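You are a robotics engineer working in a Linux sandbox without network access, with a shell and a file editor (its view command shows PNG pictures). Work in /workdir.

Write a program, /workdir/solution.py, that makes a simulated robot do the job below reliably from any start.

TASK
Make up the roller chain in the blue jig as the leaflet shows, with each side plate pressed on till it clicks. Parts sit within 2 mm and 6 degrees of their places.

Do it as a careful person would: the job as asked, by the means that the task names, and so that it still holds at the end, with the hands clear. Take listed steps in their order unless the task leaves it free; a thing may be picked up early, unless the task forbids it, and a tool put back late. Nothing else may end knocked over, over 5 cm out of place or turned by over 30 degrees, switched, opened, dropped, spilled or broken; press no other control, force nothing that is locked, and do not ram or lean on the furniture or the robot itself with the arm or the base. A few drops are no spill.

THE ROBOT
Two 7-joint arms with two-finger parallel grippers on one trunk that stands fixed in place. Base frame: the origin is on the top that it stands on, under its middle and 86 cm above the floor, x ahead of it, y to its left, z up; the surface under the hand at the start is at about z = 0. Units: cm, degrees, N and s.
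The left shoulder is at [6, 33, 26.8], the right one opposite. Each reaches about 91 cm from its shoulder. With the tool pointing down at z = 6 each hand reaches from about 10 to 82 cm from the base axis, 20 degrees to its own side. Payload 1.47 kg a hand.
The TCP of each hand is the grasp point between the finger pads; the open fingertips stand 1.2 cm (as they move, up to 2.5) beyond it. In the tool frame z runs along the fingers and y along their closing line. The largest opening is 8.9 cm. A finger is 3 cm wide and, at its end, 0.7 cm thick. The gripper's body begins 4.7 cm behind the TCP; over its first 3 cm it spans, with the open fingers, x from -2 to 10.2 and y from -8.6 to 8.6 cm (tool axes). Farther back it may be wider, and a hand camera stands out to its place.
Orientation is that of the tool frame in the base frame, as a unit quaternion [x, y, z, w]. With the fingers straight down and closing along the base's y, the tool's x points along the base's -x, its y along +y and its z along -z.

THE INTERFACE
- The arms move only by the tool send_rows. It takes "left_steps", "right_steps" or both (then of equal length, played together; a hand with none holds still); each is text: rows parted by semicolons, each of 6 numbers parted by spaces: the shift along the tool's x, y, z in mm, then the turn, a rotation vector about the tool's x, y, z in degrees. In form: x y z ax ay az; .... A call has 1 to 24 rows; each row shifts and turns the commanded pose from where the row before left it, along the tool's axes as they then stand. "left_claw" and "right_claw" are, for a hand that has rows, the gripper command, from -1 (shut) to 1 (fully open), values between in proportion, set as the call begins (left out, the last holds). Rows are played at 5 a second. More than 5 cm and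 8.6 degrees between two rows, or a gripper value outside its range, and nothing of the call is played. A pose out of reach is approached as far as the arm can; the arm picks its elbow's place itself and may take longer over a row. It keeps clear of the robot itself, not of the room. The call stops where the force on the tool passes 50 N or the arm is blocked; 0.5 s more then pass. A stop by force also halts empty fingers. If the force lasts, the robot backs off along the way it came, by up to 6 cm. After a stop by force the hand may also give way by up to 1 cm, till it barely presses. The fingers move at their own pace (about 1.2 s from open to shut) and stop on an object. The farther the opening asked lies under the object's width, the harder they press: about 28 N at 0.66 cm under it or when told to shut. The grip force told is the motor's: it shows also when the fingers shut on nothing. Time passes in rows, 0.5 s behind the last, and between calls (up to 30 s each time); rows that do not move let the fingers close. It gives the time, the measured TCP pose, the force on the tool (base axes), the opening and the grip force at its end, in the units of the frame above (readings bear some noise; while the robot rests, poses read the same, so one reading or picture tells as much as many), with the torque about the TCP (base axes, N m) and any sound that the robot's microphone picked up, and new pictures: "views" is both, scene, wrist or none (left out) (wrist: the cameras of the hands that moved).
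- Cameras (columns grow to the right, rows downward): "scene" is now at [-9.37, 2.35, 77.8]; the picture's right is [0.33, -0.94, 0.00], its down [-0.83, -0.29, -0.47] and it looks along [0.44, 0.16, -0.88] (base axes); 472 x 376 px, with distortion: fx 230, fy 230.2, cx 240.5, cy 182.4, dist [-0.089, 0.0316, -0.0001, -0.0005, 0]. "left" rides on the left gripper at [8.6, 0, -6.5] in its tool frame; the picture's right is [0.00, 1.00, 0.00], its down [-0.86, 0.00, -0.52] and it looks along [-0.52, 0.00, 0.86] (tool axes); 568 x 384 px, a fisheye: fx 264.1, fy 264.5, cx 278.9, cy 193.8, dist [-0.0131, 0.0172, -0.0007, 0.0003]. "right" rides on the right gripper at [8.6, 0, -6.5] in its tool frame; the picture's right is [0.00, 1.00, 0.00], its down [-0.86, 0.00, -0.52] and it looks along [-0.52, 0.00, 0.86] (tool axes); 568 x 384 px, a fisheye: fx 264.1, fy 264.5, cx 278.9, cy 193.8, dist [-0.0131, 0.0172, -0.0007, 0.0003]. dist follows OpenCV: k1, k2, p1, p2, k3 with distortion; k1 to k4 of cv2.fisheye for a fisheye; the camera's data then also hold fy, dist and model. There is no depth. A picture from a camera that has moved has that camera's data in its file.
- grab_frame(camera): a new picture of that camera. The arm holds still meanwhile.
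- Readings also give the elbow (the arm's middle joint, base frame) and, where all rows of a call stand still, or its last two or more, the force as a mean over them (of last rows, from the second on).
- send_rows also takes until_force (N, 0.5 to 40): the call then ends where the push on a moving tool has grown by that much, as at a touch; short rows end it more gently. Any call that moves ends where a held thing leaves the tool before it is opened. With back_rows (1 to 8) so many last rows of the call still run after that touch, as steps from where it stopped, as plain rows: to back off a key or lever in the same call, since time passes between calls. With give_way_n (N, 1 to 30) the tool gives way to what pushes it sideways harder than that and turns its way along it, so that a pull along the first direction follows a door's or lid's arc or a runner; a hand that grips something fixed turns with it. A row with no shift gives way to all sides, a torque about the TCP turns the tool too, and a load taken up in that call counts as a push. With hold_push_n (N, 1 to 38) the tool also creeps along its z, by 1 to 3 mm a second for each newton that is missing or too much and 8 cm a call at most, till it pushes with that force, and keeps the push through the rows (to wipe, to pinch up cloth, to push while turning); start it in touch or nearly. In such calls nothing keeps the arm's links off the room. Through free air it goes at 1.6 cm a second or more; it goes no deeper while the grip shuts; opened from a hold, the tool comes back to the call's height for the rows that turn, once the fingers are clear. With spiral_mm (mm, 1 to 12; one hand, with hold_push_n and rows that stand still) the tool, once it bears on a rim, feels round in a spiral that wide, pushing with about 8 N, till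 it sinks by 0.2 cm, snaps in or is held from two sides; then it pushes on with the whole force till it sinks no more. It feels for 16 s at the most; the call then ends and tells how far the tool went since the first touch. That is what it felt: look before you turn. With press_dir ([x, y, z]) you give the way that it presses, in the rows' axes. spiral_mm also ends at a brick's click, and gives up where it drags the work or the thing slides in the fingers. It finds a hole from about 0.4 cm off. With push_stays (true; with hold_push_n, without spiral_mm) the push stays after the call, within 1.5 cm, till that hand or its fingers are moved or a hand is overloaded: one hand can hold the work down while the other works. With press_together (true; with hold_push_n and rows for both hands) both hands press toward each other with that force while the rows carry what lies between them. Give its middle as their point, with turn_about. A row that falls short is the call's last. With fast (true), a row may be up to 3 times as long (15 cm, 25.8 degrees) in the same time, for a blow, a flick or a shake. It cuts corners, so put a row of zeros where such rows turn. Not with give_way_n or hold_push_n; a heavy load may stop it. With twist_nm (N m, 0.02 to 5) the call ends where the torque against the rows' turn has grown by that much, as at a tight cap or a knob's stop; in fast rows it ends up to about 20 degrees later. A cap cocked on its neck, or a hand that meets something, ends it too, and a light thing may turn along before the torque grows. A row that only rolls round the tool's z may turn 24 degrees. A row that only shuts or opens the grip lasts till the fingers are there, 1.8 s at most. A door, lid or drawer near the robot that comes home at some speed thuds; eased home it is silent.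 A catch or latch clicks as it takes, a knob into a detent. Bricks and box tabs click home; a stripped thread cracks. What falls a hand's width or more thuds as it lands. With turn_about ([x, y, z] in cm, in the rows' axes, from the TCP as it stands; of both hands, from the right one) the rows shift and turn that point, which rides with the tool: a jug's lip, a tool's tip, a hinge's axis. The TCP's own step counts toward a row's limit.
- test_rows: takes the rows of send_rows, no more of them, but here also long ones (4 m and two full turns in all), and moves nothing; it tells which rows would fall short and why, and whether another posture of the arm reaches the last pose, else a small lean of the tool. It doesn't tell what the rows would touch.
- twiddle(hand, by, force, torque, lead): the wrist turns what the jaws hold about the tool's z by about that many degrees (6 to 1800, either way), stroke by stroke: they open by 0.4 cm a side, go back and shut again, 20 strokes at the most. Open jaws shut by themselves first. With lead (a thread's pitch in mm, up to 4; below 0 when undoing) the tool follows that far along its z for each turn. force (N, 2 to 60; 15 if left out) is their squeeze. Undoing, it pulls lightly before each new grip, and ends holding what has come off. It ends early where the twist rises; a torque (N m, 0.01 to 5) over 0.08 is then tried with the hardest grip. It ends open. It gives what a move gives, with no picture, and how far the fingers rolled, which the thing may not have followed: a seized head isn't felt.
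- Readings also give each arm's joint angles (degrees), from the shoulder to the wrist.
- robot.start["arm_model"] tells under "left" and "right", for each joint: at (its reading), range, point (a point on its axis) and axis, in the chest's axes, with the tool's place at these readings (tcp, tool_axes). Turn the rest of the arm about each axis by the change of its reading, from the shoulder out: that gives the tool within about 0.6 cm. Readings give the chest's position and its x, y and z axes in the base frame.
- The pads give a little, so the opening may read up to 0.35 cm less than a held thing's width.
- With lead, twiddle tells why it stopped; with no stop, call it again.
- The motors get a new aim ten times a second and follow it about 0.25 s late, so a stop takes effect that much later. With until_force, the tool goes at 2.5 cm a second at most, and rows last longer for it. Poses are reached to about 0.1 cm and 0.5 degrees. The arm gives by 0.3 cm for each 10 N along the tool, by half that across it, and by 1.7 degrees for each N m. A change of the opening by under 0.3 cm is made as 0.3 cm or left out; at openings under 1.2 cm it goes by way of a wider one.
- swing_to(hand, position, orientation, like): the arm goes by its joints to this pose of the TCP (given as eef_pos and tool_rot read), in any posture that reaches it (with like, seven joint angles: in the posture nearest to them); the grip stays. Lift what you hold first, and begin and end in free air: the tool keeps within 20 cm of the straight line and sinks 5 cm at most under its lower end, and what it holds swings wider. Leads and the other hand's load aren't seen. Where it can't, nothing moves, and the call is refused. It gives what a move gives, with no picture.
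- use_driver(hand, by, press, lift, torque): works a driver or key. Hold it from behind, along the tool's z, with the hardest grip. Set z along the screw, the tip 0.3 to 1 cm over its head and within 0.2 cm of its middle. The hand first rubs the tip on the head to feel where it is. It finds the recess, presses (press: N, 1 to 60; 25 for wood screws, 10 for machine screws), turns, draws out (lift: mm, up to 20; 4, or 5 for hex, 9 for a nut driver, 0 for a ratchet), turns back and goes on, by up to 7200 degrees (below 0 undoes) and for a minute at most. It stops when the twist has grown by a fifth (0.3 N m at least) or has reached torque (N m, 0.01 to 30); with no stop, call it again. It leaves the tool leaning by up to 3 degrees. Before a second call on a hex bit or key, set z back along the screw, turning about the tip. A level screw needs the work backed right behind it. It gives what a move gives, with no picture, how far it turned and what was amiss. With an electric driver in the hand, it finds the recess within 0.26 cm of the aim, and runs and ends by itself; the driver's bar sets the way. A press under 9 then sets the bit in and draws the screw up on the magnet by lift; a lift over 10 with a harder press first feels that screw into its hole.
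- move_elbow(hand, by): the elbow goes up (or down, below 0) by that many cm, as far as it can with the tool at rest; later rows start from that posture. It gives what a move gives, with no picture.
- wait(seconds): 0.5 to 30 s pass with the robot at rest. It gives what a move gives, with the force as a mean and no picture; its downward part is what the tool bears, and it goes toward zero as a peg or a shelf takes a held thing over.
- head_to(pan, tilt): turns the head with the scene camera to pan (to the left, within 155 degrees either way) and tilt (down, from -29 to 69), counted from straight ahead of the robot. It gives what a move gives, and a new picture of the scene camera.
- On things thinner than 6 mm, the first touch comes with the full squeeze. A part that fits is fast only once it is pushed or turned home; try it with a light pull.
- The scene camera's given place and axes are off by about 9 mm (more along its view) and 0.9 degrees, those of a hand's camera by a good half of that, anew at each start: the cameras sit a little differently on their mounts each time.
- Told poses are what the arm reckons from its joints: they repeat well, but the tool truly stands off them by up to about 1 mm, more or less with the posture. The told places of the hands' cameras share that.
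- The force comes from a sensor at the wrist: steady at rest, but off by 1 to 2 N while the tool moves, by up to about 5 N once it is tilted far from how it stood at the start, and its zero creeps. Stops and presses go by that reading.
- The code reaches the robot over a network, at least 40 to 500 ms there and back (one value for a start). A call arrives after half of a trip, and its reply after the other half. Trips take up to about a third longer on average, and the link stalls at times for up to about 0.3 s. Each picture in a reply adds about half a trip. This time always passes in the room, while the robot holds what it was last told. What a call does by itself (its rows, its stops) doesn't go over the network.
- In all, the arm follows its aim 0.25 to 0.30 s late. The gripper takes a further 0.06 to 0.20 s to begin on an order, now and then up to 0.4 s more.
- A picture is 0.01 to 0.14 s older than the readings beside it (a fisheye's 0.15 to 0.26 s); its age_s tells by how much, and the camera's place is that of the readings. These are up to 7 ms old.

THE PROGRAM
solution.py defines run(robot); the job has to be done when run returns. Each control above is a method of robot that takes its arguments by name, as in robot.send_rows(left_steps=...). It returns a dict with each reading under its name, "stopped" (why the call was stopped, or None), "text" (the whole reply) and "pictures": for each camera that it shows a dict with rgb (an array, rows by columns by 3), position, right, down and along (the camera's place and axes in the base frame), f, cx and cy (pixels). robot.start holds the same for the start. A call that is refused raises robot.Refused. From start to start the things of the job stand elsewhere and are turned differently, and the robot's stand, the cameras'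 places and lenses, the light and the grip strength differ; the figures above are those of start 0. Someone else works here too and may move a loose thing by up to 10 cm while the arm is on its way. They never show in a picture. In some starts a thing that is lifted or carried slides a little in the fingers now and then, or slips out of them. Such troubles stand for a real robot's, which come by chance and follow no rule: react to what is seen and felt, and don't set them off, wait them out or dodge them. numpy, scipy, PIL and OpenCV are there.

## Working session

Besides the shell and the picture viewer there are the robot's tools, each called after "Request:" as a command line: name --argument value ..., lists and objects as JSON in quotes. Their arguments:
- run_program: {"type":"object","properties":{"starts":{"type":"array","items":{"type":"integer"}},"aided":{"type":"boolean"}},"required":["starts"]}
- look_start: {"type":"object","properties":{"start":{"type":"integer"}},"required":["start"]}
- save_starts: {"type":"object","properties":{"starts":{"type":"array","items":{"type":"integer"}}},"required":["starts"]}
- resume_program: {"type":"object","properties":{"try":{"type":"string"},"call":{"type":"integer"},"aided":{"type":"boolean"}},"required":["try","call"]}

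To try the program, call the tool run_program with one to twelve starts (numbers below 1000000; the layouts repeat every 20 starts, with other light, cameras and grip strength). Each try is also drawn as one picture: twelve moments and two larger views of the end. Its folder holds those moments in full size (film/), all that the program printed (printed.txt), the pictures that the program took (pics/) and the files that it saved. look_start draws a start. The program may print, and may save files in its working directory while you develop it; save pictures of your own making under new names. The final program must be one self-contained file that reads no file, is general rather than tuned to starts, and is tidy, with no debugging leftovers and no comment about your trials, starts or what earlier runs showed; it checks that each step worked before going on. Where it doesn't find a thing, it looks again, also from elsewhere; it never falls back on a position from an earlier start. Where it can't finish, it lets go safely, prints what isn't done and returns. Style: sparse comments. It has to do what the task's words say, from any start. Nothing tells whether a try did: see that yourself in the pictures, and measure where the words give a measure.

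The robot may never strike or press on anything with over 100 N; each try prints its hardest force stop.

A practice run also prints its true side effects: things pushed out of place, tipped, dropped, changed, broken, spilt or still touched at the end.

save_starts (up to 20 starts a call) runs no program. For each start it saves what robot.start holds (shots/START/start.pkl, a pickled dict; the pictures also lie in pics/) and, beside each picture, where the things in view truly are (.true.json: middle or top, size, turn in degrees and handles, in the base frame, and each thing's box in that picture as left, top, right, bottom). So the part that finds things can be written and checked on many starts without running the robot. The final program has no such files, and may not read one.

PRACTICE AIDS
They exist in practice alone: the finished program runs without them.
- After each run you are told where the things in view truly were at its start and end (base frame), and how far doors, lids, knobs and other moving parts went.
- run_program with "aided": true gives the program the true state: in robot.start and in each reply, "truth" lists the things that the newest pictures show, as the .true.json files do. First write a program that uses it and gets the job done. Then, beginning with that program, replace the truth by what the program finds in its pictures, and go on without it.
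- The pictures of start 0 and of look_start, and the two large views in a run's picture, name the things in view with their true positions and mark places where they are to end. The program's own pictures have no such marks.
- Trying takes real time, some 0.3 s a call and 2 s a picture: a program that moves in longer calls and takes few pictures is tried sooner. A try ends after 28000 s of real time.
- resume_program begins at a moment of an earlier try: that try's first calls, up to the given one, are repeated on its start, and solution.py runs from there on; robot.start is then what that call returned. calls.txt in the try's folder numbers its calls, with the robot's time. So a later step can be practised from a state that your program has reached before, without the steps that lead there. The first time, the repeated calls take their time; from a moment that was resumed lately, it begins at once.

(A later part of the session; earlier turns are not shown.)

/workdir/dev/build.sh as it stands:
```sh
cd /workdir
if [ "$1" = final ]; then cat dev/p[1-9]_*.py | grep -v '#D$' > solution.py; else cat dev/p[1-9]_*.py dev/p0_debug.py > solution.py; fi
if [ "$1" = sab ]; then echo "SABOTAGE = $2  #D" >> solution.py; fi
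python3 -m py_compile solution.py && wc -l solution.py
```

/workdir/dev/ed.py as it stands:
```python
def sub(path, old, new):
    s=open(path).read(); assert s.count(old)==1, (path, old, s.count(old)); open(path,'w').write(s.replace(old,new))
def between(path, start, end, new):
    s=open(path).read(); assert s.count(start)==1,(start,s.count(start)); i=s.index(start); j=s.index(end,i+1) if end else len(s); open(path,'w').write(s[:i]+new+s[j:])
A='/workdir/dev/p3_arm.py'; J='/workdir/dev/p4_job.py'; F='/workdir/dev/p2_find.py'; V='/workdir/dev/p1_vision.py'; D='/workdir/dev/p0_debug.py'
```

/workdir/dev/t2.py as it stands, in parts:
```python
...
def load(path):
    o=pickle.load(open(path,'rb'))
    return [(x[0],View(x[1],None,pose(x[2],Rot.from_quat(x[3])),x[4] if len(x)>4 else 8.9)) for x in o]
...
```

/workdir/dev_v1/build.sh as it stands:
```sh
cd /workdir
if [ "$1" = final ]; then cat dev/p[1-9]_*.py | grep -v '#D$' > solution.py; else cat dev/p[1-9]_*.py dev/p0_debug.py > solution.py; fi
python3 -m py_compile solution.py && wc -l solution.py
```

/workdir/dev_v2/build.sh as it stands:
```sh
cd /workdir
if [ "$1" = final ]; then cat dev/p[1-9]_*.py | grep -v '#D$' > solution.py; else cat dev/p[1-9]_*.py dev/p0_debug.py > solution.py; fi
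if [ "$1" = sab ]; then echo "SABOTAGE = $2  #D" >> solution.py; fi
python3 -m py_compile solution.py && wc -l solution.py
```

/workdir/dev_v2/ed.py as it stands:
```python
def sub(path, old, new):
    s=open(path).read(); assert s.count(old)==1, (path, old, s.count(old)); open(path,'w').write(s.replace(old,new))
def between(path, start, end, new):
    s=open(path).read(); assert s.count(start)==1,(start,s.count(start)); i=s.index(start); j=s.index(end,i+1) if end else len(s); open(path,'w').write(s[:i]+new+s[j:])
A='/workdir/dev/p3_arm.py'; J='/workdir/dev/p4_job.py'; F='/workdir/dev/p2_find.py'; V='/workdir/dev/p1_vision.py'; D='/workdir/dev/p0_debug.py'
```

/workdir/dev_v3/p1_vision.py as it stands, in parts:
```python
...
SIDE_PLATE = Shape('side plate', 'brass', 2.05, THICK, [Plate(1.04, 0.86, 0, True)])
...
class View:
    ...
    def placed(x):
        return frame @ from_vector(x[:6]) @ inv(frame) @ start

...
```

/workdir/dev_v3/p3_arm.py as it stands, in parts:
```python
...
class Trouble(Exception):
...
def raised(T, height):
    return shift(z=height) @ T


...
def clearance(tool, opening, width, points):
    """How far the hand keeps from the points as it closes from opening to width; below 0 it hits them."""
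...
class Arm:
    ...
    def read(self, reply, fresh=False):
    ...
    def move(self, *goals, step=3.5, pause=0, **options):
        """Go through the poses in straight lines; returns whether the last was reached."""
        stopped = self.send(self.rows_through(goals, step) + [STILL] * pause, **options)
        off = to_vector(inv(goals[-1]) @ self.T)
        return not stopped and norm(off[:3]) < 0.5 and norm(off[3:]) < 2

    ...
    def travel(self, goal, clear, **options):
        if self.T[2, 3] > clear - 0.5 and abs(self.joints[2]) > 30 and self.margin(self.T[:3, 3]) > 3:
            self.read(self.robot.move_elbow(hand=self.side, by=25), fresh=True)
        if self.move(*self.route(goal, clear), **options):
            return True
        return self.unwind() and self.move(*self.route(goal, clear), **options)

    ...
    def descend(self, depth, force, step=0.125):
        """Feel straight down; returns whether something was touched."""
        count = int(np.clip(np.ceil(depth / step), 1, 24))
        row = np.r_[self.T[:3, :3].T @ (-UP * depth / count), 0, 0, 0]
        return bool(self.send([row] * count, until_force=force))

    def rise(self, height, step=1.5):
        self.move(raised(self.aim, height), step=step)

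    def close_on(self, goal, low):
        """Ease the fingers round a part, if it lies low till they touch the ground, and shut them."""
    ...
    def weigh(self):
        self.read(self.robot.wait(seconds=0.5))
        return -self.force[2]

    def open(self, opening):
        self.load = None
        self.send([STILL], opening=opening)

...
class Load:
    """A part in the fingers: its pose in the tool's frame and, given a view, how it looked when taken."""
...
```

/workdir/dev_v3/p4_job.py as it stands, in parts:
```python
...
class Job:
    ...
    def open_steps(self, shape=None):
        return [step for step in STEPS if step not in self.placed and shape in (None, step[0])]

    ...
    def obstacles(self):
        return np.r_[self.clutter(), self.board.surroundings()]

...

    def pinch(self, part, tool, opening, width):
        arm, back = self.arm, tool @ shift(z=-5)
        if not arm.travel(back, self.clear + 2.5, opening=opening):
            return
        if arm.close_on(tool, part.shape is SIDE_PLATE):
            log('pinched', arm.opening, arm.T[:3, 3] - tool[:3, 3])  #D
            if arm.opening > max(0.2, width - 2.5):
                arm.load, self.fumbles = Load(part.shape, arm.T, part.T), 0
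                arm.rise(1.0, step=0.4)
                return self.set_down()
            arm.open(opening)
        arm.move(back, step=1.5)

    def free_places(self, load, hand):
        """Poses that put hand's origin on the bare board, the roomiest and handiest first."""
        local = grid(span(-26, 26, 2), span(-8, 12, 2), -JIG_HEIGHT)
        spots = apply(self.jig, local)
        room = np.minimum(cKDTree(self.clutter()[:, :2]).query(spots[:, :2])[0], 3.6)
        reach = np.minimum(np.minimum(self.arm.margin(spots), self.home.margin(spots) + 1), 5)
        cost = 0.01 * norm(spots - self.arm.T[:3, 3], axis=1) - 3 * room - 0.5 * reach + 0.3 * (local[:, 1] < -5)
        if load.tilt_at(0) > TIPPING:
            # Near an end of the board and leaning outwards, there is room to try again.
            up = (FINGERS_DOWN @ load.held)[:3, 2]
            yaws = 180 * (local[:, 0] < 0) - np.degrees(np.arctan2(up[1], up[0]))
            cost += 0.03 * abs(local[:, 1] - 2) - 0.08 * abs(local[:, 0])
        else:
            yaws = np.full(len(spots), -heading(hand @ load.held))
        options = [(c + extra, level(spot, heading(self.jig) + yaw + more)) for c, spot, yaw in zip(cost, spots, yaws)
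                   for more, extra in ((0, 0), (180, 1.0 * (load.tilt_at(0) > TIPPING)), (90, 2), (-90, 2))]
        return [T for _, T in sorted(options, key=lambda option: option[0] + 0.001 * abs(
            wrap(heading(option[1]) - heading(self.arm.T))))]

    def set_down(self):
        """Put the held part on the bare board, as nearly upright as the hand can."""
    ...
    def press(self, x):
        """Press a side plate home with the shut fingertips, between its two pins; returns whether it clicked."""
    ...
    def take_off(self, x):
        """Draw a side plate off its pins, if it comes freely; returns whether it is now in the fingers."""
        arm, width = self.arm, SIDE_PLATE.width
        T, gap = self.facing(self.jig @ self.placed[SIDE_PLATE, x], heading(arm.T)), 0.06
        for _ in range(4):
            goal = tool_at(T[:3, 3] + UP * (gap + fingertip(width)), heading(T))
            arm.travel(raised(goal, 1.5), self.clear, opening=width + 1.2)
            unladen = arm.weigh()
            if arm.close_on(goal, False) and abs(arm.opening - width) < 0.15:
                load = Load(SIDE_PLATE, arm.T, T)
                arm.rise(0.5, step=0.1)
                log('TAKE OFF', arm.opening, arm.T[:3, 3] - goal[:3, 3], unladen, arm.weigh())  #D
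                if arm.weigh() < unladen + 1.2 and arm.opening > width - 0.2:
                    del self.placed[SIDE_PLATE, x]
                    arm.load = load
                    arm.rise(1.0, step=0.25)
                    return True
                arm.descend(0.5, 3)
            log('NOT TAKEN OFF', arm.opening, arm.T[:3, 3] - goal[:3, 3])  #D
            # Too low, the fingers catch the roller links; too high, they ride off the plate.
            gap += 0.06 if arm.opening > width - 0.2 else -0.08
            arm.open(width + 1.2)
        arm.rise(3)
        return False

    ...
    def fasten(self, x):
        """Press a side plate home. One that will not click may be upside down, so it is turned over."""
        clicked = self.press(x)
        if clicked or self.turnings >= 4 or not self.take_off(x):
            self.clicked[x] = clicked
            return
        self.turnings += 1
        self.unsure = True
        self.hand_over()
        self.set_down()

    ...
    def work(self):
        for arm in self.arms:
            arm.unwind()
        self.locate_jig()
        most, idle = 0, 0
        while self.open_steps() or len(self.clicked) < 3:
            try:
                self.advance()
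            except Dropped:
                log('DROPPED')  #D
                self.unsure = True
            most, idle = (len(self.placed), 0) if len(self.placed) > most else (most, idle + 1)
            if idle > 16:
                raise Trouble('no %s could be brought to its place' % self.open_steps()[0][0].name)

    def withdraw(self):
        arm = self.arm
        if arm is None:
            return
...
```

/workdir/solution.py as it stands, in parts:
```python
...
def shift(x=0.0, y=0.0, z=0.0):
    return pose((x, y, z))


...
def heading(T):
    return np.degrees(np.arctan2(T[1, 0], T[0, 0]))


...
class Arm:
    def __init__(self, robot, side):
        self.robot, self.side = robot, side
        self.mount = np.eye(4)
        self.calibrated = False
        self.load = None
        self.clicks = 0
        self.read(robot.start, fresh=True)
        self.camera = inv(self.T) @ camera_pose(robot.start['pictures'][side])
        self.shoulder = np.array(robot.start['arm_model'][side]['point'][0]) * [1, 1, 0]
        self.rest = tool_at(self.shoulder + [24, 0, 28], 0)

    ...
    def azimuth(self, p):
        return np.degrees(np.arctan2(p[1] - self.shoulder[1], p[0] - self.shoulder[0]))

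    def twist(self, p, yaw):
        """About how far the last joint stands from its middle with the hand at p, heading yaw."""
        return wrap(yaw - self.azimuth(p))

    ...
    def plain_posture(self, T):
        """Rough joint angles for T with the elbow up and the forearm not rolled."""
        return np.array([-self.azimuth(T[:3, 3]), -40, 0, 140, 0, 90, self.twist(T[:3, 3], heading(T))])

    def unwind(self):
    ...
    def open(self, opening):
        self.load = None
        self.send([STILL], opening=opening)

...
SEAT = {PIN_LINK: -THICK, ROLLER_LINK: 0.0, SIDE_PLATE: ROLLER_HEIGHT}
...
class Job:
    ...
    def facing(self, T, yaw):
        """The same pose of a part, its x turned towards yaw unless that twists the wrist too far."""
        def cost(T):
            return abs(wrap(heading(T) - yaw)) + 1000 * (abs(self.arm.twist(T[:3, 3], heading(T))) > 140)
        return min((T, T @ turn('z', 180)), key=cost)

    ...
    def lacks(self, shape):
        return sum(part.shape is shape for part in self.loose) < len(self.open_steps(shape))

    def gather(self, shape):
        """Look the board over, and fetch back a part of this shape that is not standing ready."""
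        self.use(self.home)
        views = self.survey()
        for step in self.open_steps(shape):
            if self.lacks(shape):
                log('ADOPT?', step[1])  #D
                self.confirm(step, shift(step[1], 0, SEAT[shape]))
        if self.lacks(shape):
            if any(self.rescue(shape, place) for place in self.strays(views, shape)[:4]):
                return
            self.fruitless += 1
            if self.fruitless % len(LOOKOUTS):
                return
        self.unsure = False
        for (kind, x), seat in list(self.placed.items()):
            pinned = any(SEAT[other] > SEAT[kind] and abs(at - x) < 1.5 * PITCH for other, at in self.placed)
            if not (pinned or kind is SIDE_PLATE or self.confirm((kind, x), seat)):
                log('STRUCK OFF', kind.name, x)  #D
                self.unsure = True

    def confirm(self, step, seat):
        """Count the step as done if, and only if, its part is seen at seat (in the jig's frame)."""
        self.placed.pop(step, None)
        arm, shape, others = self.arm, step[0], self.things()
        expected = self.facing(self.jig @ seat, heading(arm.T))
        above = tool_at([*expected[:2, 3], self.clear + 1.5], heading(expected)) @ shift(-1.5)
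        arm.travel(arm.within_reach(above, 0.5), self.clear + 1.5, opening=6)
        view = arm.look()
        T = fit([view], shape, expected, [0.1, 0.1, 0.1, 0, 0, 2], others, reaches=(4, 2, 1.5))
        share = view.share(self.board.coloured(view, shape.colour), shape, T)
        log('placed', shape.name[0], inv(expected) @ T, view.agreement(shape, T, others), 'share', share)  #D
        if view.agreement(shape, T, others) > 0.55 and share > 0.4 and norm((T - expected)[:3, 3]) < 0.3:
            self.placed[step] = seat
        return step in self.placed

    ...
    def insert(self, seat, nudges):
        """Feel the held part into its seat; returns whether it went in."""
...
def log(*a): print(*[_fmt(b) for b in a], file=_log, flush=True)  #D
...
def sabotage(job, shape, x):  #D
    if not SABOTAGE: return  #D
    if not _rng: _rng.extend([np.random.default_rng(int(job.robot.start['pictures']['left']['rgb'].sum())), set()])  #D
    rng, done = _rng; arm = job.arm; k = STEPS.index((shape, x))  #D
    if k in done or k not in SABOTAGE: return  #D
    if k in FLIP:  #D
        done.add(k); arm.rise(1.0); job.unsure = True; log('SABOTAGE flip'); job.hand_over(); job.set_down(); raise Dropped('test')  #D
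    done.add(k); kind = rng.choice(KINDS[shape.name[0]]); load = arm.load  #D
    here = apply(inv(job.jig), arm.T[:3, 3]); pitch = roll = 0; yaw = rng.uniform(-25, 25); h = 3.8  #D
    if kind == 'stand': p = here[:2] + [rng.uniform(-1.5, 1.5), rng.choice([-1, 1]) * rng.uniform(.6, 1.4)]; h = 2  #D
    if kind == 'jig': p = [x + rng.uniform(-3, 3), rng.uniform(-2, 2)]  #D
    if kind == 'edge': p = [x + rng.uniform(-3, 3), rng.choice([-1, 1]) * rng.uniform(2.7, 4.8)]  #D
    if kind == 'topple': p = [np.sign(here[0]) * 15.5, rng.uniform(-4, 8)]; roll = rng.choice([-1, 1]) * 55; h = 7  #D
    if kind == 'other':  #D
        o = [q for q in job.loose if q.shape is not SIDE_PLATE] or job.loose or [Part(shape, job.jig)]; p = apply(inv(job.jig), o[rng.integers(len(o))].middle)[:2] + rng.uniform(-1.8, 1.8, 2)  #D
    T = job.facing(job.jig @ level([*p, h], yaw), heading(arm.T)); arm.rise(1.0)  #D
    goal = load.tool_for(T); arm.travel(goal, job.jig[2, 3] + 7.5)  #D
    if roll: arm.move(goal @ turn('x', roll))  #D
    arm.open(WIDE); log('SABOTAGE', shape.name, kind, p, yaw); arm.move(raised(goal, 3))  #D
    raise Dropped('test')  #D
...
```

View /workdir/pics/m.png

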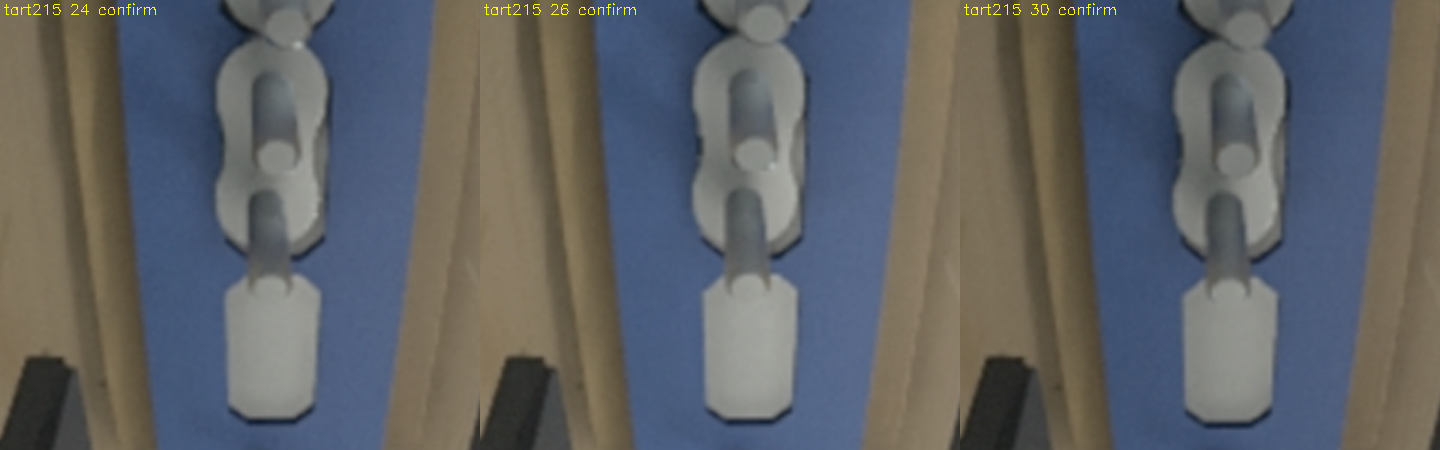

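```bash
cd /workdir && python3 - <<'E'
import sys; sys.path.insert(0,'dev')
from ed import *
sub(A,'''        self.shoulder = np.array(robot.start['arm_model'][side]['point'][0]) * [1, 1, 0]
''','''        model = robot.start['arm_model'][side]
        self.shoulder = np.array(model['point'][0]) * [1, 1, 0]
        self.handedness = np.sign(model['axis'][0][2])
''')
sub(A,'''        return np.array([-self.azimuth(T[:3, 3]), -40, 0, 140, 0, 90, self.twist(T[:3, 3], heading(T))])
''','''        first, last = self.azimuth(T[:3, 3]), -self.twist(T[:3, 3], heading(T))
        return np.array([self.handedness * first, -40, 0, 140, 0, 90, self.handedness * last])
''')
sub(J,'''            if self.lacks(shape):
                log('ADOPT?', step[1])  #D
                self.confirm(step, shift(step[1], 0, SEAT[shape]))
''','''            seat = shift(step[1], 0, SEAT[shape])
            if self.lacks(shape): log('ADOPT?', step[1])  #D
            if self.lacks(shape) and self.confirm(step, seat):
                # From one side alone, a part on the rim of its seat can look seated.
                self.confirm(step, seat, 180)
''')
sub(J,"    def confirm(self, step, seat):","    def confirm(self, step, seat, yaw=0):")
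sub(J,"expected = self.facing(self.jig @ seat, heading(arm.T))","expected = self.facing(self.jig @ seat, heading(arm.T) + yaw)")
E
cat > dev/t13.py <<'E'
import pickle,glob,os,types
src=''.join(l for f in sorted(glob.glob('/workdir/dev/p[1-4]_*.py')) for l in open(f) if not l.rstrip().endswith('#D'))
exec(src)
out=[]
for s in sorted(int(os.path.basename(d)) for d in glob.glob('shots/*')):
    r=types.SimpleNamespace(start=pickle.load(open(f'shots/{s}/start.pkl','rb')))
    for side in ('left','right'):
        a=Arm(r,side); out.append((round(abs(a.joints-a.plain_posture(a.T))[[2,4,5,6]].max()),s,side))
print(sorted(out)[-6:])
E
python3 dev/t13.py
# test build: drops of pin links and others right over their seats, as real slips do
python3 - <<'E'
import sys; sys.path.insert(0,'/workdir/dev')
from ed import *
sub(D,"    if kind == 'edge':","    if kind == 'seat': p = [x + rng.uniform(-.5, .5), rng.uniform(-.3, .3)]; yaw = rng.uniform(-3, 3); h = 3.3  #D\n    if kind == 'edge':")
E
sh dev/build.sh sab "(0,1,2,4,8)"; echo "KINDS = dict(p=['seat'], r=['seat'], s=['seat'])  #D" >> solution.py
```

```text
[(36, 290, 'left'), (37, 265, 'left'), (38, 284, 'left'), (48, 31, 'left'), (313, 215, 'left'), (322, 51, 'left')]
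1564 solution.py
```

Request:
run_program --starts '[60,61,62,63]'

```text
start 60: the program ran to its end; ended at 1497 s after 1011 calls; force stops 0; side effects: none; picture: runs/028_start60/film.png
truly, at the start (base frame, cm): pin link middle [35.8, 41.0, 4.9], turned -86.0 degrees; pin link middle [28.8, 42.2, 4.9], turned -96.0 degrees; pin link middle [21.8, 41.0, 4.9], turned -87.0 degrees; roller link middle [38.3, 1.0, 4.4], turned -93.0 degrees; roller link middle [32.3, -1.0, 4.4], turned -85.0 degrees; roller link middle [26.3, 1.0, 4.4], turned -88.0 degrees; roller link middle [20.3, -1.0, 4.4], turned -95.0 degrees; side plate middle [20.8, 29.5, 4.2], turned -90.0 degrees; side plate middle [20.8, 21.0, 4.2], turned -90.0 degrees; side plate middle [20.8, 12.5, 4.2], turned -90.0 degrees; wing nut middle [53.4, 32.1, 38.1], turned 102.0 degrees; bottom third sixteen-drawer parts cabinet drawer middle [56.3, 40.2, 38.9], slid to 0.0 (shut 0.0, open 12.5); bottom right sixteen-drawer parts cabinet drawer middle [56.3, 30.5, 38.9], slid to 0.0 (shut 0.0, open 12.5); bottom left sixteen-drawer parts cabinet drawer middle [56.3, 59.6, 38.9], slid to 0.0 (shut 0.0, open 12.5); chain leaflet middle [53.0, 18.0, 13.0], turned -90.0 degrees; chain jig middle [31.3, 21.0, 4.8], turned -90.0 degrees
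truly, at the end (base frame, cm): pin link middle [31.2, 15.9, 6.1], turned -91.0 degrees; pin link middle [31.3, 21.0, 6.1], turned -92.0 degrees; pin link middle [31.3, 26.0, 6.1], turned -91.0 degrees; roller link middle [31.3, 18.5, 5.9], turned -91.0 degrees; roller link middle [31.3, 23.6, 5.9], turned -90.0 degrees; roller link middle [31.2, 13.4, 5.9], turned -89.0 degrees; roller link middle [31.3, 28.6, 5.9], turned -89.0 degrees; side plate middle [31.3, 26.0, 7.2], turned -91.0 degrees; side plate middle [31.3, 21.0, 7.2], turned -92.0 degrees; side plate middle [31.2, 15.9, 7.2], turned -91.0 degrees; chain jig middle [31.3, 21.0, 4.8], turned -90.0 degrees; chain parts board middle [29.3, 21.0, 2.0], turned -90.0 degrees; chain leaflet middle [53.0, 18.0, 13.0], turned -90.0 degrees; plywood sample middle [25.0, 61.0, 0.6], turned 90.0 degrees; paint can lid middle [53.0, 60.0, 9.8], turned -90.0 degrees; bottom left sixteen-drawer parts cabinet drawer middle [56.3, 59.6, 38.9], slid to 0.0 (shut 0.0, open 12.5)
truly, parts that move: bottom third sixteen-drawer parts cabinet drawer slides from 0 (shut) to 125 (open) mm: 0 at the start, 0 to 0 on the way, 0 at the end; bottom right sixteen-drawer parts cabinet drawer slides from 0 (shut) to 125 (open) mm: 0 at the start, 0 to 0 on the way, 0 at the end; bottom left sixteen-drawer parts cabinet drawer slides from 0 (shut) to 125 (open) mm: 0 at the start, 0 to 0 on the way, 0 at the end; drill trigger slides from 0 (shut) to 8 (open) mm: -0 at the start, -0 to -0 on the way, -0 at the end; nail slides from 0 (shut) to 36 (open) mm: 0 at the start, 0 to 0 on the way, 0 at the end; drill chuck turns from 0 (shut) to 360 (open) degrees: 0 at the start, 0 to 0 on the way, 0 at the end

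start 61: the program ran to its end; ended at 1050 s after 748 calls; force stops 0; side effects: none; picture: runs/028_start61/film.png
truly, at the start (base frame, cm): pin link middle [40.8, 41.0, 4.9], turned -86.0 degrees; pin link middle [33.8, 42.2, 4.9], turned -96.0 degrees; pin link middle [26.8, 41.0, 4.9], turned -87.0 degrees; roller link middle [43.3, 1.0, 4.4], turned -93.0 degrees; roller link middle [37.3, -1.0, 4.4], turned -85.0 degrees; roller link middle [31.3, 1.0, 4.4], turned -88.0 degrees; roller link middle [25.3, -1.0, 4.4], turned -95.0 degrees; side plate middle [25.8, 29.5, 4.2], turned -90.0 degrees; side plate middle [25.8, 21.0, 4.2], turned -90.0 degrees; side plate middle [25.8, 12.5, 4.2], turned -90.0 degrees; nut middle [58.4, 41.8, 37.6], turned 102.0 degrees; wing nut middle [58.4, 32.1, 38.1], turned 102.0 degrees; bottom third sixteen-drawer parts cabinet drawer middle [61.3, 40.2, 38.9], slid to 0.0 (shut 0.0, open 12.5); bottom second sixteen-drawer parts cabinet drawer middle [61.3, 49.9, 38.9], slid to 0.0 (shut 0.0, open 12.5); bottom right sixteen-drawer parts cabinet drawer middle [61.3, 30.5, 38.9], slid to 0.0 (shut 0.0, open 12.5); bottom left sixteen-drawer parts cabinet drawer middle [61.3, 59.6, 38.9], slid to 0.0 (shut 0.0, open 12.5)
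truly, at the end (base frame, cm): pin link middle [36.3, 15.9, 6.1], turned -92.0 degrees; pin link middle [36.4, 20.9, 6.1], turned -91.0 degrees; pin link middle [36.4, 26.1, 6.1], turned -91.0 degrees; roller link middle [36.4, 18.5, 5.9], turned -90.0 degrees; roller link middle [36.4, 23.6, 5.9], turned -88.0 degrees; roller link middle [36.3, 13.4, 5.9], turned -89.0 degrees; roller link middle [36.4, 28.6, 5.9], turned -89.0 degrees; side plate middle [36.4, 26.1, 7.2], turned -91.0 degrees; side plate middle [36.4, 20.9, 7.2], turned -91.0 degrees; side plate middle [36.3, 15.9, 7.2], turned -92.0 degrees; chain jig middle [36.3, 21.0, 4.8], turned -90.0 degrees; chain parts board middle [34.3, 21.0, 2.0], turned -90.0 degrees; chain leaflet middle [58.0, 18.0, 13.0], turned -90.0 degrees; corded drill middle [39.1, -50.1, 3.1], turned -180.0 degrees; burred steel strip middle [41.0, -25.0, 0.3], turned 86.0 degrees; drill trigger middle [37.1, -48.4, 2.3], slid to -0.0 (shut 0.0, open 0.8)
truly, parts that move: bottom third sixteen-drawer parts cabinet drawer slides from 0 (shut) to 125 (open) mm: 0 at the start, 0 to 0 on the way, 0 at the end; bottom second sixteen-drawer parts cabinet drawer slides from 0 (shut) to 125 (open) mm: 0 at the start, 0 to 0 on the way, 0 at the end; bottom right sixteen-drawer parts cabinet drawer slides from 0 (shut) to 125 (open) mm: 0 at the start, 0 to 0 on the way, 0 at the end; bottom left sixteen-drawer parts cabinet drawer slides from 0 (shut) to 125 (open) mm: 0 at the start, 0 to 0 on the way, 0 at the end; drill trigger slides from 0 (shut) to 8 (open) mm: -0 at the start, -0 to -0 on the way, -0 at the end; drill chuck turns from 0 (shut) to 360 (open) degrees: 0 at the start, 0 to 0 on the way, 0 at the end

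start 62: the program ran to its end; ended at 2277 s after 1353 calls; force stops 0; side effects: none; picture: runs/028_start62/film.png
truly, at the start (base frame, cm): pin link middle [40.8, 41.0, 4.9], turned -86.0 degrees; pin link middle [33.8, 42.2, 4.9], turned -96.0 degrees; pin link middle [26.8, 41.0, 4.9], turned -87.0 degrees; roller link middle [43.3, 1.0, 4.4], turned -93.0 degrees; roller link middle [37.3, -1.0, 4.4], turned -85.0 degrees; roller link middle [31.3, 1.0, 4.4], turned -88.0 degrees; roller link middle [25.3, -1.0, 4.4], turned -95.0 degrees; side plate middle [25.8, 29.5, 4.2], turned -90.0 degrees; side plate middle [25.8, 21.0, 4.2], turned -90.0 degrees; side plate middle [25.8, 12.5, 4.2], turned -90.0 degrees; bottom second sixteen-drawer parts cabinet drawer middle [61.3, 49.9, 38.9], slid to 0.0 (shut 0.0, open 12.5); bottom left sixteen-drawer parts cabinet drawer middle [61.3, 59.6, 38.9], slid to 0.0 (shut 0.0, open 12.5); bottom third sixteen-drawer parts cabinet drawer middle [61.3, 40.2, 38.9], slid to 0.0 (shut 0.0, open 12.5); wing nut middle [58.4, 32.0, 38.1], turned 102.0 degrees; bottom right sixteen-drawer parts cabinet drawer middle [61.3, 30.5, 38.9], slid to 0.0 (shut 0.0, open 12.5); paint can lid middle [58.0, 60.0, 9.8], turned -90.0 degrees
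truly, at the end (base frame, cm): pin link middle [32.4, 4.6, 4.9], turned 90.0 degrees; pin link middle [36.3, 20.9, 6.1], turned -91.0 degrees; pin link middle [36.3, 26.0, 6.1], turned -91.0 degrees; roller link middle [32.4, 7.1, 4.7], turned -88.0 degrees; roller link middle [36.3, 23.5, 5.9], turned -89.0 degrees; roller link middle [32.5, 2.0, 4.7], turned -87.0 degrees; roller link middle [36.3, 28.6, 5.9], turned -89.0 degrees; side plate middle [36.3, 26.0, 7.2], turned -91.0 degrees; side plate middle [36.3, 21.0, 7.2], turned 89.0 degrees; side plate middle [32.4, 4.5, 6.0], turned -90.0 degrees; chain jig middle [36.3, 20.9, 4.8], turned -90.0 degrees; chain parts board middle [34.3, 21.0, 2.0], turned -90.0 degrees; chain leaflet middle [58.0, 18.0, 13.0], turned -90.0 degrees; corded drill middle [39.1, -50.1, 3.1], turned 180.0 degrees; burred steel strip middle [41.0, -25.0, 0.3], turned 86.0 degrees; drill trigger middle [37.0, -48.4, 2.3], slid to -0.0 (shut 0.0, open 0.8)
truly, parts that move: bottom second sixteen-drawer parts cabinet drawer slides from 0 (shut) to 125 (open) mm: 0 at the start, 0 to 0 on the way, 0 at the end; bottom left sixteen-drawer parts cabinet drawer slides from 0 (shut) to 125 (open) mm: 0 at the start, 0 to 0 on the way, 0 at the end; bottom third sixteen-drawer parts cabinet drawer slides from 0 (shut) to 125 (open) mm: 0 at the start, 0 to 0 on the way, 0 at the end; bottom right sixteen-drawer parts cabinet drawer slides from 0 (shut) to 125 (open) mm: 0 at the start, 0 to 0 on the way, 0 at the end; drill trigger slides from 0 (shut) to 8 (open) mm: -0 at the start, -0 to -0 on the way, -0 at the end; nail slides from 0 (shut) to 36 (open) mm: 0 at the start, 0 to 0 on the way, 0 at the end; drill chuck turns from 0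 (shut) to 360 (open) degrees: 0 at the start, 0 to 0 on the way, 0 at the end

start 63: the program ran to its end; ended at 1288 s after 736 calls; force stops 0; side effects: none; picture: runs/028_start63/film.png
truly, at the start (base frame, cm): pin link middle [40.8, 51.0, 4.9], turned -86.0 degrees; pin link middle [33.8, 52.2, 4.9], turned -96.0 degrees; pin link middle [26.8, 51.0, 4.9], turned -87.0 degrees; roller link middle [43.3, 11.0, 4.4], turned -93.0 degrees; roller link middle [37.3, 9.0, 4.4], turned -85.0 degrees; roller link middle [31.3, 11.0, 4.4], turned -88.0 degrees; roller link middle [25.3, 9.0, 4.4], turned -95.0 degrees; side plate middle [25.8, 39.5, 4.2], turned -90.0 degrees; side plate middle [25.8, 31.0, 4.2], turned -90.0 degrees; side plate middle [25.8, 22.5, 4.2], turned -90.0 degrees; wing nut middle [58.4, 42.0, 38.1], turned 102.0 degrees; bottom third sixteen-drawer parts cabinet drawer middle [61.3, 50.2, 38.9], slid to 0.0 (shut 0.0, open 12.5); bottom right sixteen-drawer parts cabinet drawer middle [61.3, 40.5, 38.9], slid to 0.0 (shut 0.0, open 12.5); bottom second sixteen-drawer parts cabinet drawer middle [61.3, 59.9, 38.9], slid to 0.0 (shut 0.0, open 12.5); chain jig middle [36.3, 31.0, 4.8], turned -90.0 degrees; nail middle [56.0, -15.0, 8.1], slid to 0.0 (shut 0.0, open 3.6)
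truly, at the end (base frame, cm): pin link middle [36.3, 25.9, 6.1], turned -92.0 degrees; pin link middle [36.4, 30.9, 6.1], turned -92.0 degrees; pin link middle [36.4, 36.1, 6.1], turned 89.0 degrees; roller link middle [36.4, 28.4, 5.9], turned -90.0 degrees; roller link middle [36.4, 38.6, 5.9], turned -89.0 degrees; roller link middle [36.3, 23.4, 5.9], turned -90.0 degrees; roller link middle [36.4, 33.5, 5.9], turned -89.0 degrees; side plate middle [36.4, 30.9, 7.3], turned -92.0 degrees; side plate middle [36.4, 36.0, 7.2], turned -91.0 degrees; side plate middle [36.3, 25.9, 7.2], turned -92.0 degrees; chain jig middle [36.4, 31.0, 4.8], turned -90.0 degrees; chain parts board middle [34.3, 31.0, 2.0], turned -90.0 degrees; corded drill middle [39.1, -40.1, 3.1], turned 180.0 degrees; chain leaflet middle [58.0, 28.0, 13.0], turned -90.0 degrees; drill trigger middle [37.0, -38.4, 2.3], slid to -0.0 (shut 0.0, open 0.8); drill chuck middle [50.6, -33.5, 3.1], turned to 0.0 degrees (shut 0.0, open 360.0)
truly, parts that move: bottom third sixteen-drawer parts cabinet drawer slides from 0 (shut) to 125 (open) mm: 0 at the start, 0 to 0 on the way, 0 at the end; bottom right sixteen-drawer parts cabinet drawer slides from 0 (shut) to 125 (open) mm: 0 at the start, 0 to 0 on the way, 0 at the end; bottom second sixteen-drawer parts cabinet drawer slides from 0 (shut) to 125 (open) mm: 0 at the start, 0 to 0 on the way, 0 at the end; nail slides from 0 (shut) to 36 (open) mm: 0 at the start, 0 to 0 on the way, 0 at the end; drill trigger slides from 0 (shut) to 8 (open) mm: -0 at the start, -0 to -0 on the way, -0 at the end; drill chuck turns from 0 (shut) to 360 (open) degrees: 0 at the start, 0 to 0 on the way, 0 at the end
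```

```bash
cd /workdir; n=$(grep -n "SABOTAGE side" runs/028_start62/log.txt | cut -d: -f1); tail -n +$((n-12)) runs/028_start62/log.txt | grep -v -E "^(held|jig|SHOULDER)" | awk '/^  view/{v=$2; next}{print "v" v, $0}' | cut -c1-200 | head -70; echo ----; grep -E "PRESS|touch|heard|INSERT s|placed s" runs/028_start63/log.txt | cut -c1-160
```

```text
v INSERT s 0 0 [0.01 -0.03 -0.08] [-0.40 0.00 1.00]
v152 placed s [-0.01 0.08 0.05 0.00 -0.00 -0.86] 0.81 share 0.77
v152 touch [0.05 -0.01 0.39]
v152   NOTE t=1512.0 press [36.40 15.87 9.78] heard: snap
v152 PRESS [0.00 -0.03 0.24] [-3.10 0.80 23.00] True [-0.42 -0.17 1.32]
v154 part s [-0.03 10.51 -0.75 -0.09 -0.16 179.90] [0.96 0.85] lean 0.72
v155 SABOTAGE side plate seat [-0.41 -0.17] 0.07
v155 DROPPED
v158 SURVEY s(8.4 10.9 89 0.98)
v158 ADOPT? 0.00
v159 placed s [0.01 0.19 -0.00 0.00 -0.00 -1.41] 0.47 share 0.86
v159 ADOPT? 5.08
v160 placed s [0.04 0.01 -0.00 0.00 -0.00 -1.25] 0.31 share 0.00
v160 strays [0.49 -0.49 1.00] [-5.00 0.00 1.00] [5.00 -0.00 1.00]
v163 votes 1.00 [-0.56 -0.34 2.80]
v163 askew side plate [-0.46 -0.27 3.09 0.12 0.03 -90.14] tilt 0.27 up [0.00 0.00 1.00] scores [0.81 0.81 0.81 0.81 0.52 0.00] T [36.65 20.52 7.51 0.08 0.29 89.45]
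v163 pinch 15 merit 0.08 yaw 89.45 pitch -12.00 along -0.60 room 0.25 bite 0.54 skew 0.23 askew 25.00 w 2.07
v163 pinched 2.37 [-0.15 0.01 -0.37]
v163 SET DOWN [-16.00 -4.00 -1.50 0.10 -0.06 -0.02] pitch 0 short 2.33
v166 SURVEY r(-23.2 -3.5 85 0.74) s(-19.8 -4.3 85 0.60) s(-14.8 -4.5 89 0.76) s(8.5 10.9 89 0.97)
v167 placed r [0.07 -0.04 -0.03 0.00 -0.00 0.91] 0.81 share 0.96
v168 placed r [0.02 0.01 -0.06 0.00 -0.00 0.78] 0.81 share 0.94
v169 AWKWARD
v172 votes 0.99 [-15.84 -3.73 0.94]
v172 askew side plate [-16.08 -3.96 1.09 0.12 0.03 -90.16] tilt 1.22 up [-0.00 0.02 1.00] scores [0.83 0.82 0.82 0.82 0.57 0.48] T [40.42 4.85 5.53 -1.09 0.80 88.38]
v172 pinch 13 merit 0.43 yaw 88.38 pitch -12.00 along -0.00 room 0.25 bite 0.60 skew 0.20 askew 25.00 w 2.07
v172 pinched 2.27 [-0.04 -0.03 -0.29]
v172 SET DOWN [-18.00 2.00 -1.50 0.09 0.16 -179.84] pitch 0 short 1.44
v175 SURVEY s(-17.7 2.1 91 0.59) s(8.5 10.9 89 0.98)
v176 placed r [0.06 -0.03 -0.03 -0.00 0.00 0.56] 0.83 share 0.96
v177 placed r [0.01 -0.02 -0.07 -0.00 -0.00 0.97] 0.83 share 0.94
v178 AWKWARD
v181 votes 1.00 [-18.19 1.92 0.65]
v181 askew side plate [-18.26 1.99 0.81 0.12 0.03 -90.17] tilt 16.92 up [0.02 -0.29 0.96] scores [0.82 0.81 0.81 0.81 0.61 0.52] T [34.47 2.70 5.25 14.15 -12.33 88.90]
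v181 pinch 15 merit 0.55 yaw 89.42 pitch 0.00 along -0.00 room 0.25 bite 0.60 skew 1.23 askew 25.00 w 2.08
v181 pinched 2.27 [-0.02 -0.01 -0.34]
v181 SET DOWN [-18.00 0.00 -1.50 0.10 -0.06 -0.12] pitch 0 short 0.96
v184 SURVEY s(-17.7 -0.4 86 0.66) s(8.5 10.9 89 0.97)
v185 placed r [0.05 -0.04 -0.01 -0.00 -0.00 0.88] 0.82 share 0.96
v186 placed r [0.02 -0.00 -0.04 0.00 -0.00 0.68] 0.84 share 0.95
v187 AWKWARD
v190 votes 1.00 [-18.10 -0.22 0.64]
v190 askew side plate [-18.12 -0.22 0.75 0.12 0.03 -90.16] tilt 20.95 up [0.12 -0.34 0.93] scores [0.85 0.85 0.85 0.85 0.85 0.50] T [36.66 2.85 5.19 21.04 -9.96 89.52]
v190 pinch 15 merit 0.55 yaw -90.64 pitch 0.00 along -0.00 room 0.25 bite 0.60 skew 10.04 askew 25.00 w 2.09
v190 pinched 2.27 [-0.01 0.00 -0.33]
v190 SET DOWN [-18.00 0.00 -1.50 -0.09 -0.16 179.85] pitch 5 short 1.02
v193 SURVEY s(-19.4 -0.3 92 0.82) s(-13.9 -0.4 79 0.72) s(8.5 10.9 89 0.98)
v194 placed r [0.04 -0.05 -0.02 -0.00 -0.00 1.18] 0.81 share 0.96
v195 placed r [0.02 0.00 -0.03 0.00 -0.00 0.66] 0.85 share 0.94
v196 AWKWARD
v199 votes 0.99 [-13.43 0.08 2.45]
v199 askew side plate [-13.25 -0.10 2.43 0.12 0.03 -90.15] tilt 16.69 up [0.07 -0.28 0.96] scores [0.75 0.75 0.74 0.73 0.48 0.37] T [36.53 7.69 6.86 15.88 -9.46 88.28]
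v199 pinch 15 merit 0.55 yaw 88.35 pitch 0.00 along -0.00 room 0.25 bite 0.60 skew 4.26 askew 25.00 w 2.09
v199 pinched 2.40 [0.00 -0.03 -0.38]
v199 SET DOWN [-16.00 4.00 -1.50 -0.09 -0.16 179.85] pitch 0 short 2.08
v202 SURVEY r(-18.8 3.9 92 0.68) s(-19.4 -0.3 92 0.92) r(-13.9 3.9 99 0.82) s(8.5 10.9 89 0.97)
v203 placed r [0.05 -0.05 -0.02 -0.00 -0.00 0.84] 0.82 share 0.96
v204 placed r [-0.02 -0.00 -0.08 0.00 -0.00 0.77] 0.79 share 0.95
v206 part s [-19.39 -0.28 -1.56 0.09 0.15 -177.62] [0.97 0.93] lean 0.87
v206 NO ROOM
v206 AWKWARD
v209 votes 1.00 [-19.24 -0.13 -1.40]
v209 askew side plate [-19.36 -0.27 -1.43 0.12 0.03 -90.15] tilt 5.74 up [0.10 0.00 0.99] scores [0.88 0.87 0.87 0.87 0.86 0.60] T [36.72 1.54 3.00 4.55 4.52 92.45]
v209 pinch 7 merit -1.59 yaw -177.47 pitch 0.00 along -0.00 room 0.15 bite 0.21 skew 0.15 askew 25.00 w 4.61
v209 pinched 4.51 [0.09 -0.07 0.17]
v209 SET DOWN [-22.00 -2.00 -1.50 0.03 -0.12 90.11] pitch 0 short -0.21
v212 SURVEY r(-18.9 3.9 91 0.66) s(-22.2 -2.0 90 0.91) r(-13.9 3.9 99 0.85) s(8.5 10.8 89 0.99)
v213 placed r [0.05 -0.03 -0.06 -0.00 -0.00 0.38] 0.83 share 0.96
v214 placed r [0.01 0.04 -0.06 0.00 -0.00 0.75] 0.86 share 0.94
v216 part s [-22.12 -2.01 -1.62 0.09 0.16 -179.80] [0.95 0.95] lean 0.46
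----
INSERT s 0 0 [0.02 -0.00 -0.31] [0.40 0.00 0.90]
placed s [-0.03 -0.00 0.06 -0.00 0.00 -0.92] 0.79 share 0.77
touch [0.03 -0.02 0.25]
  NOTE t=1131.1 press [36.48 25.90 9.76] heard: snap
PRESS [0.09 -0.03 0.09] [-4.10 0.40 25.60] True [-0.34 -0.06 1.32]
placed s [-0.04 0.13 0.07 -0.00 0.00 -1.34] 0.80 share 0.78
placed s [-0.11 -0.09 0.08 0.00 -0.00 -1.57] 0.79 share 0.73
touch [0.06 -0.02 0.27]
PRESS [0.12 -0.02 0.24] [-2.70 -0.90 13.80] True [-0.06 0.02 0.60]
INSERT s 0 0 [0.02 0.00 -0.14] [0.80 -0.20 0.90]
placed s [-0.04 0.00 0.08 -0.00 0.00 -1.23] 0.81 share 0.73
touch [0.10 -0.00 0.25]
  NOTE t=1279.5 press [36.54 36.01 9.79] heard: snap
PRESS [0.12 -0.00 0.12] [-2.40 -0.70 21.20] True [-0.31 0.05 1.20]
```

```bash
cd /workdir && python3 - <<'E'
import glob,re,numpy as np
rows=[]
for f in glob.glob('runs/0*/log.txt'):
    L=open(f).read().split('\n'); name=w=None
    for l in L:
        if l.startswith('askew'): name=l.split()[1]
        m=re.match(r'pinch .* w (\S+)',l)
        if m: w=float(m[1])
        if l.startswith('pinched') and w: rows.append((round(float(l.split()[1])-w,2),name,w,f[5:-8]))
rows.sort(); print(len(rows)); print(rows[-16:])
E
python3 - <<'E'
import sys; sys.path.insert(0,'/workdir/dev')
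from ed import *
sub(A,'''    def open(self, opening):
''','''    def comes_freely(self, unladen):
        """Lift a gripped plate a little; if more than its own weight hangs on it, put it back."""
        self.rise(0.5, step=0.1)
        weight = self.weigh() - unladen
        log('WEIGHT', weight, self.opening)  #D
        if weight > 1.2:
            self.descend(0.5, 3)
        return weight <= 1.2

    def open(self, opening):
''')
between(J,"            if arm.close_on(goal, False) and abs(arm.opening - width) < 0.15:","            log('NOT TAKEN OFF'",'''            if arm.close_on(goal, False) and abs(arm.opening - width) < 0.15:
                load = Load(SIDE_PLATE, arm.T, T)
                if arm.comes_freely(unladen) and arm.opening > width - 0.2:
                    log('TAKE OFF', arm.opening, arm.T[:3, 3] - goal[:3, 3])  #D
                    del self.placed[SIDE_PLATE, x]
                    arm.load = load
                    arm.rise(1.0, step=0.25)
                    return True
''')
between(J,"    def pinch(self","    def free_places(",'''    def pinch(self, part, tool, opening, width):
        arm, back, plate = self.arm, tool @ shift(z=-5), part.shape is SIDE_PLATE
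        if not arm.travel(back, self.clear + 2.5, opening=opening):
            return
        unladen = arm.weigh()
        if arm.close_on(tool, plate and clearance(raised(tool, -0.35), opening, opening, self.obstacles()) < 0.05):
            log('pinched', arm.opening, arm.T[:3, 3] - tool[:3, 3])  #D
            load = Load(part.shape, arm.T, part.T)
            if max(0.2, width - 2.5) < arm.opening < width + 0.2 and (not plate or arm.comes_freely(unladen)):
                arm.load, self.fumbles = load, 0
                arm.rise(1.0, step=0.4)
                return self.set_down()
            arm.open(opening)
        arm.move(back, step=1.5)

''')
sub(J,'''        clicked = self.press(x)
''','''        clicked = self.press(x)
        self.clicks_before = self.clicks
''')
sub(J,'''                raise Trouble('no %s could be brought to its place' % self.open_steps()[0][0].name)
''','''                raise Trouble('no %s could be brought to its place' % self.open_steps()[0][0].name)
        for step, seat in list(self.placed.items()):
            if step[0] is SIDE_PLATE and not self.confirm(step, seat):
                self.confirm(step, seat, 180)
''')
E
grep -n -B2 -A14 "def take_off" dev/p4_job.py | head -50
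```

```text
130
[(0.02, 'pin', 3.37, '028_start62'), (0.03, 'pin', 0.78, '010_start8'), (0.1, 'side', 4.37, '011_start18'), (0.11, 'side', 4.37, '013_start17'), (0.12, 'side', 4.37, '018_start46'), (0.12, 'side', 4.37, '019_start33'), (0.13, 'side', 0.19, '013_start20'), (0.13, 'side', 4.38, '011_start7'), (0.17, 'side', 1.83, '018_start43'), (0.18, 'side', 2.09, '028_start62'), (0.19, 'side', 2.08, '028_start62'), (0.2, 'side', 2.07, '028_start62'), (0.25, 'side', 2.07, '028_start61'), (0.3, 'side', 2.07, '028_start62'), (0.31, 'side', 2.09, '028_start62'), (0.32, 'side', 4.15, '028_start60')]
500-        return False
501-
502:    def take_off(self, x):
503-        """Draw a side plate off its pins, if it comes freely; returns whether it is now in the fingers."""
504-        arm, width = self.arm, SIDE_PLATE.width
505-        T, gap = self.facing(self.jig @ self.placed[SIDE_PLATE, x], heading(arm.T)), 0.06
506-        for _ in range(4):
507-            goal = tool_at(T[:3, 3] + UP * (gap + fingertip(width)), heading(T))
508-            arm.travel(raised(goal, 1.5), self.clear, opening=width + 1.2)
509-            unladen = arm.weigh()
510-            if arm.close_on(goal, False) and abs(arm.opening - width) < 0.15:
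511-                load = Load(SIDE_PLATE, arm.T, T)
512-                if arm.comes_freely(unladen) and arm.opening > width - 0.2:
513-                    log('TAKE OFF', arm.opening, arm.T[:3, 3] - goal[:3, 3])  #D
514-                    del self.placed[SIDE_PLATE, x]
515-                    arm.load = load
516-                    arm.rise(1.0, step=0.25)
```

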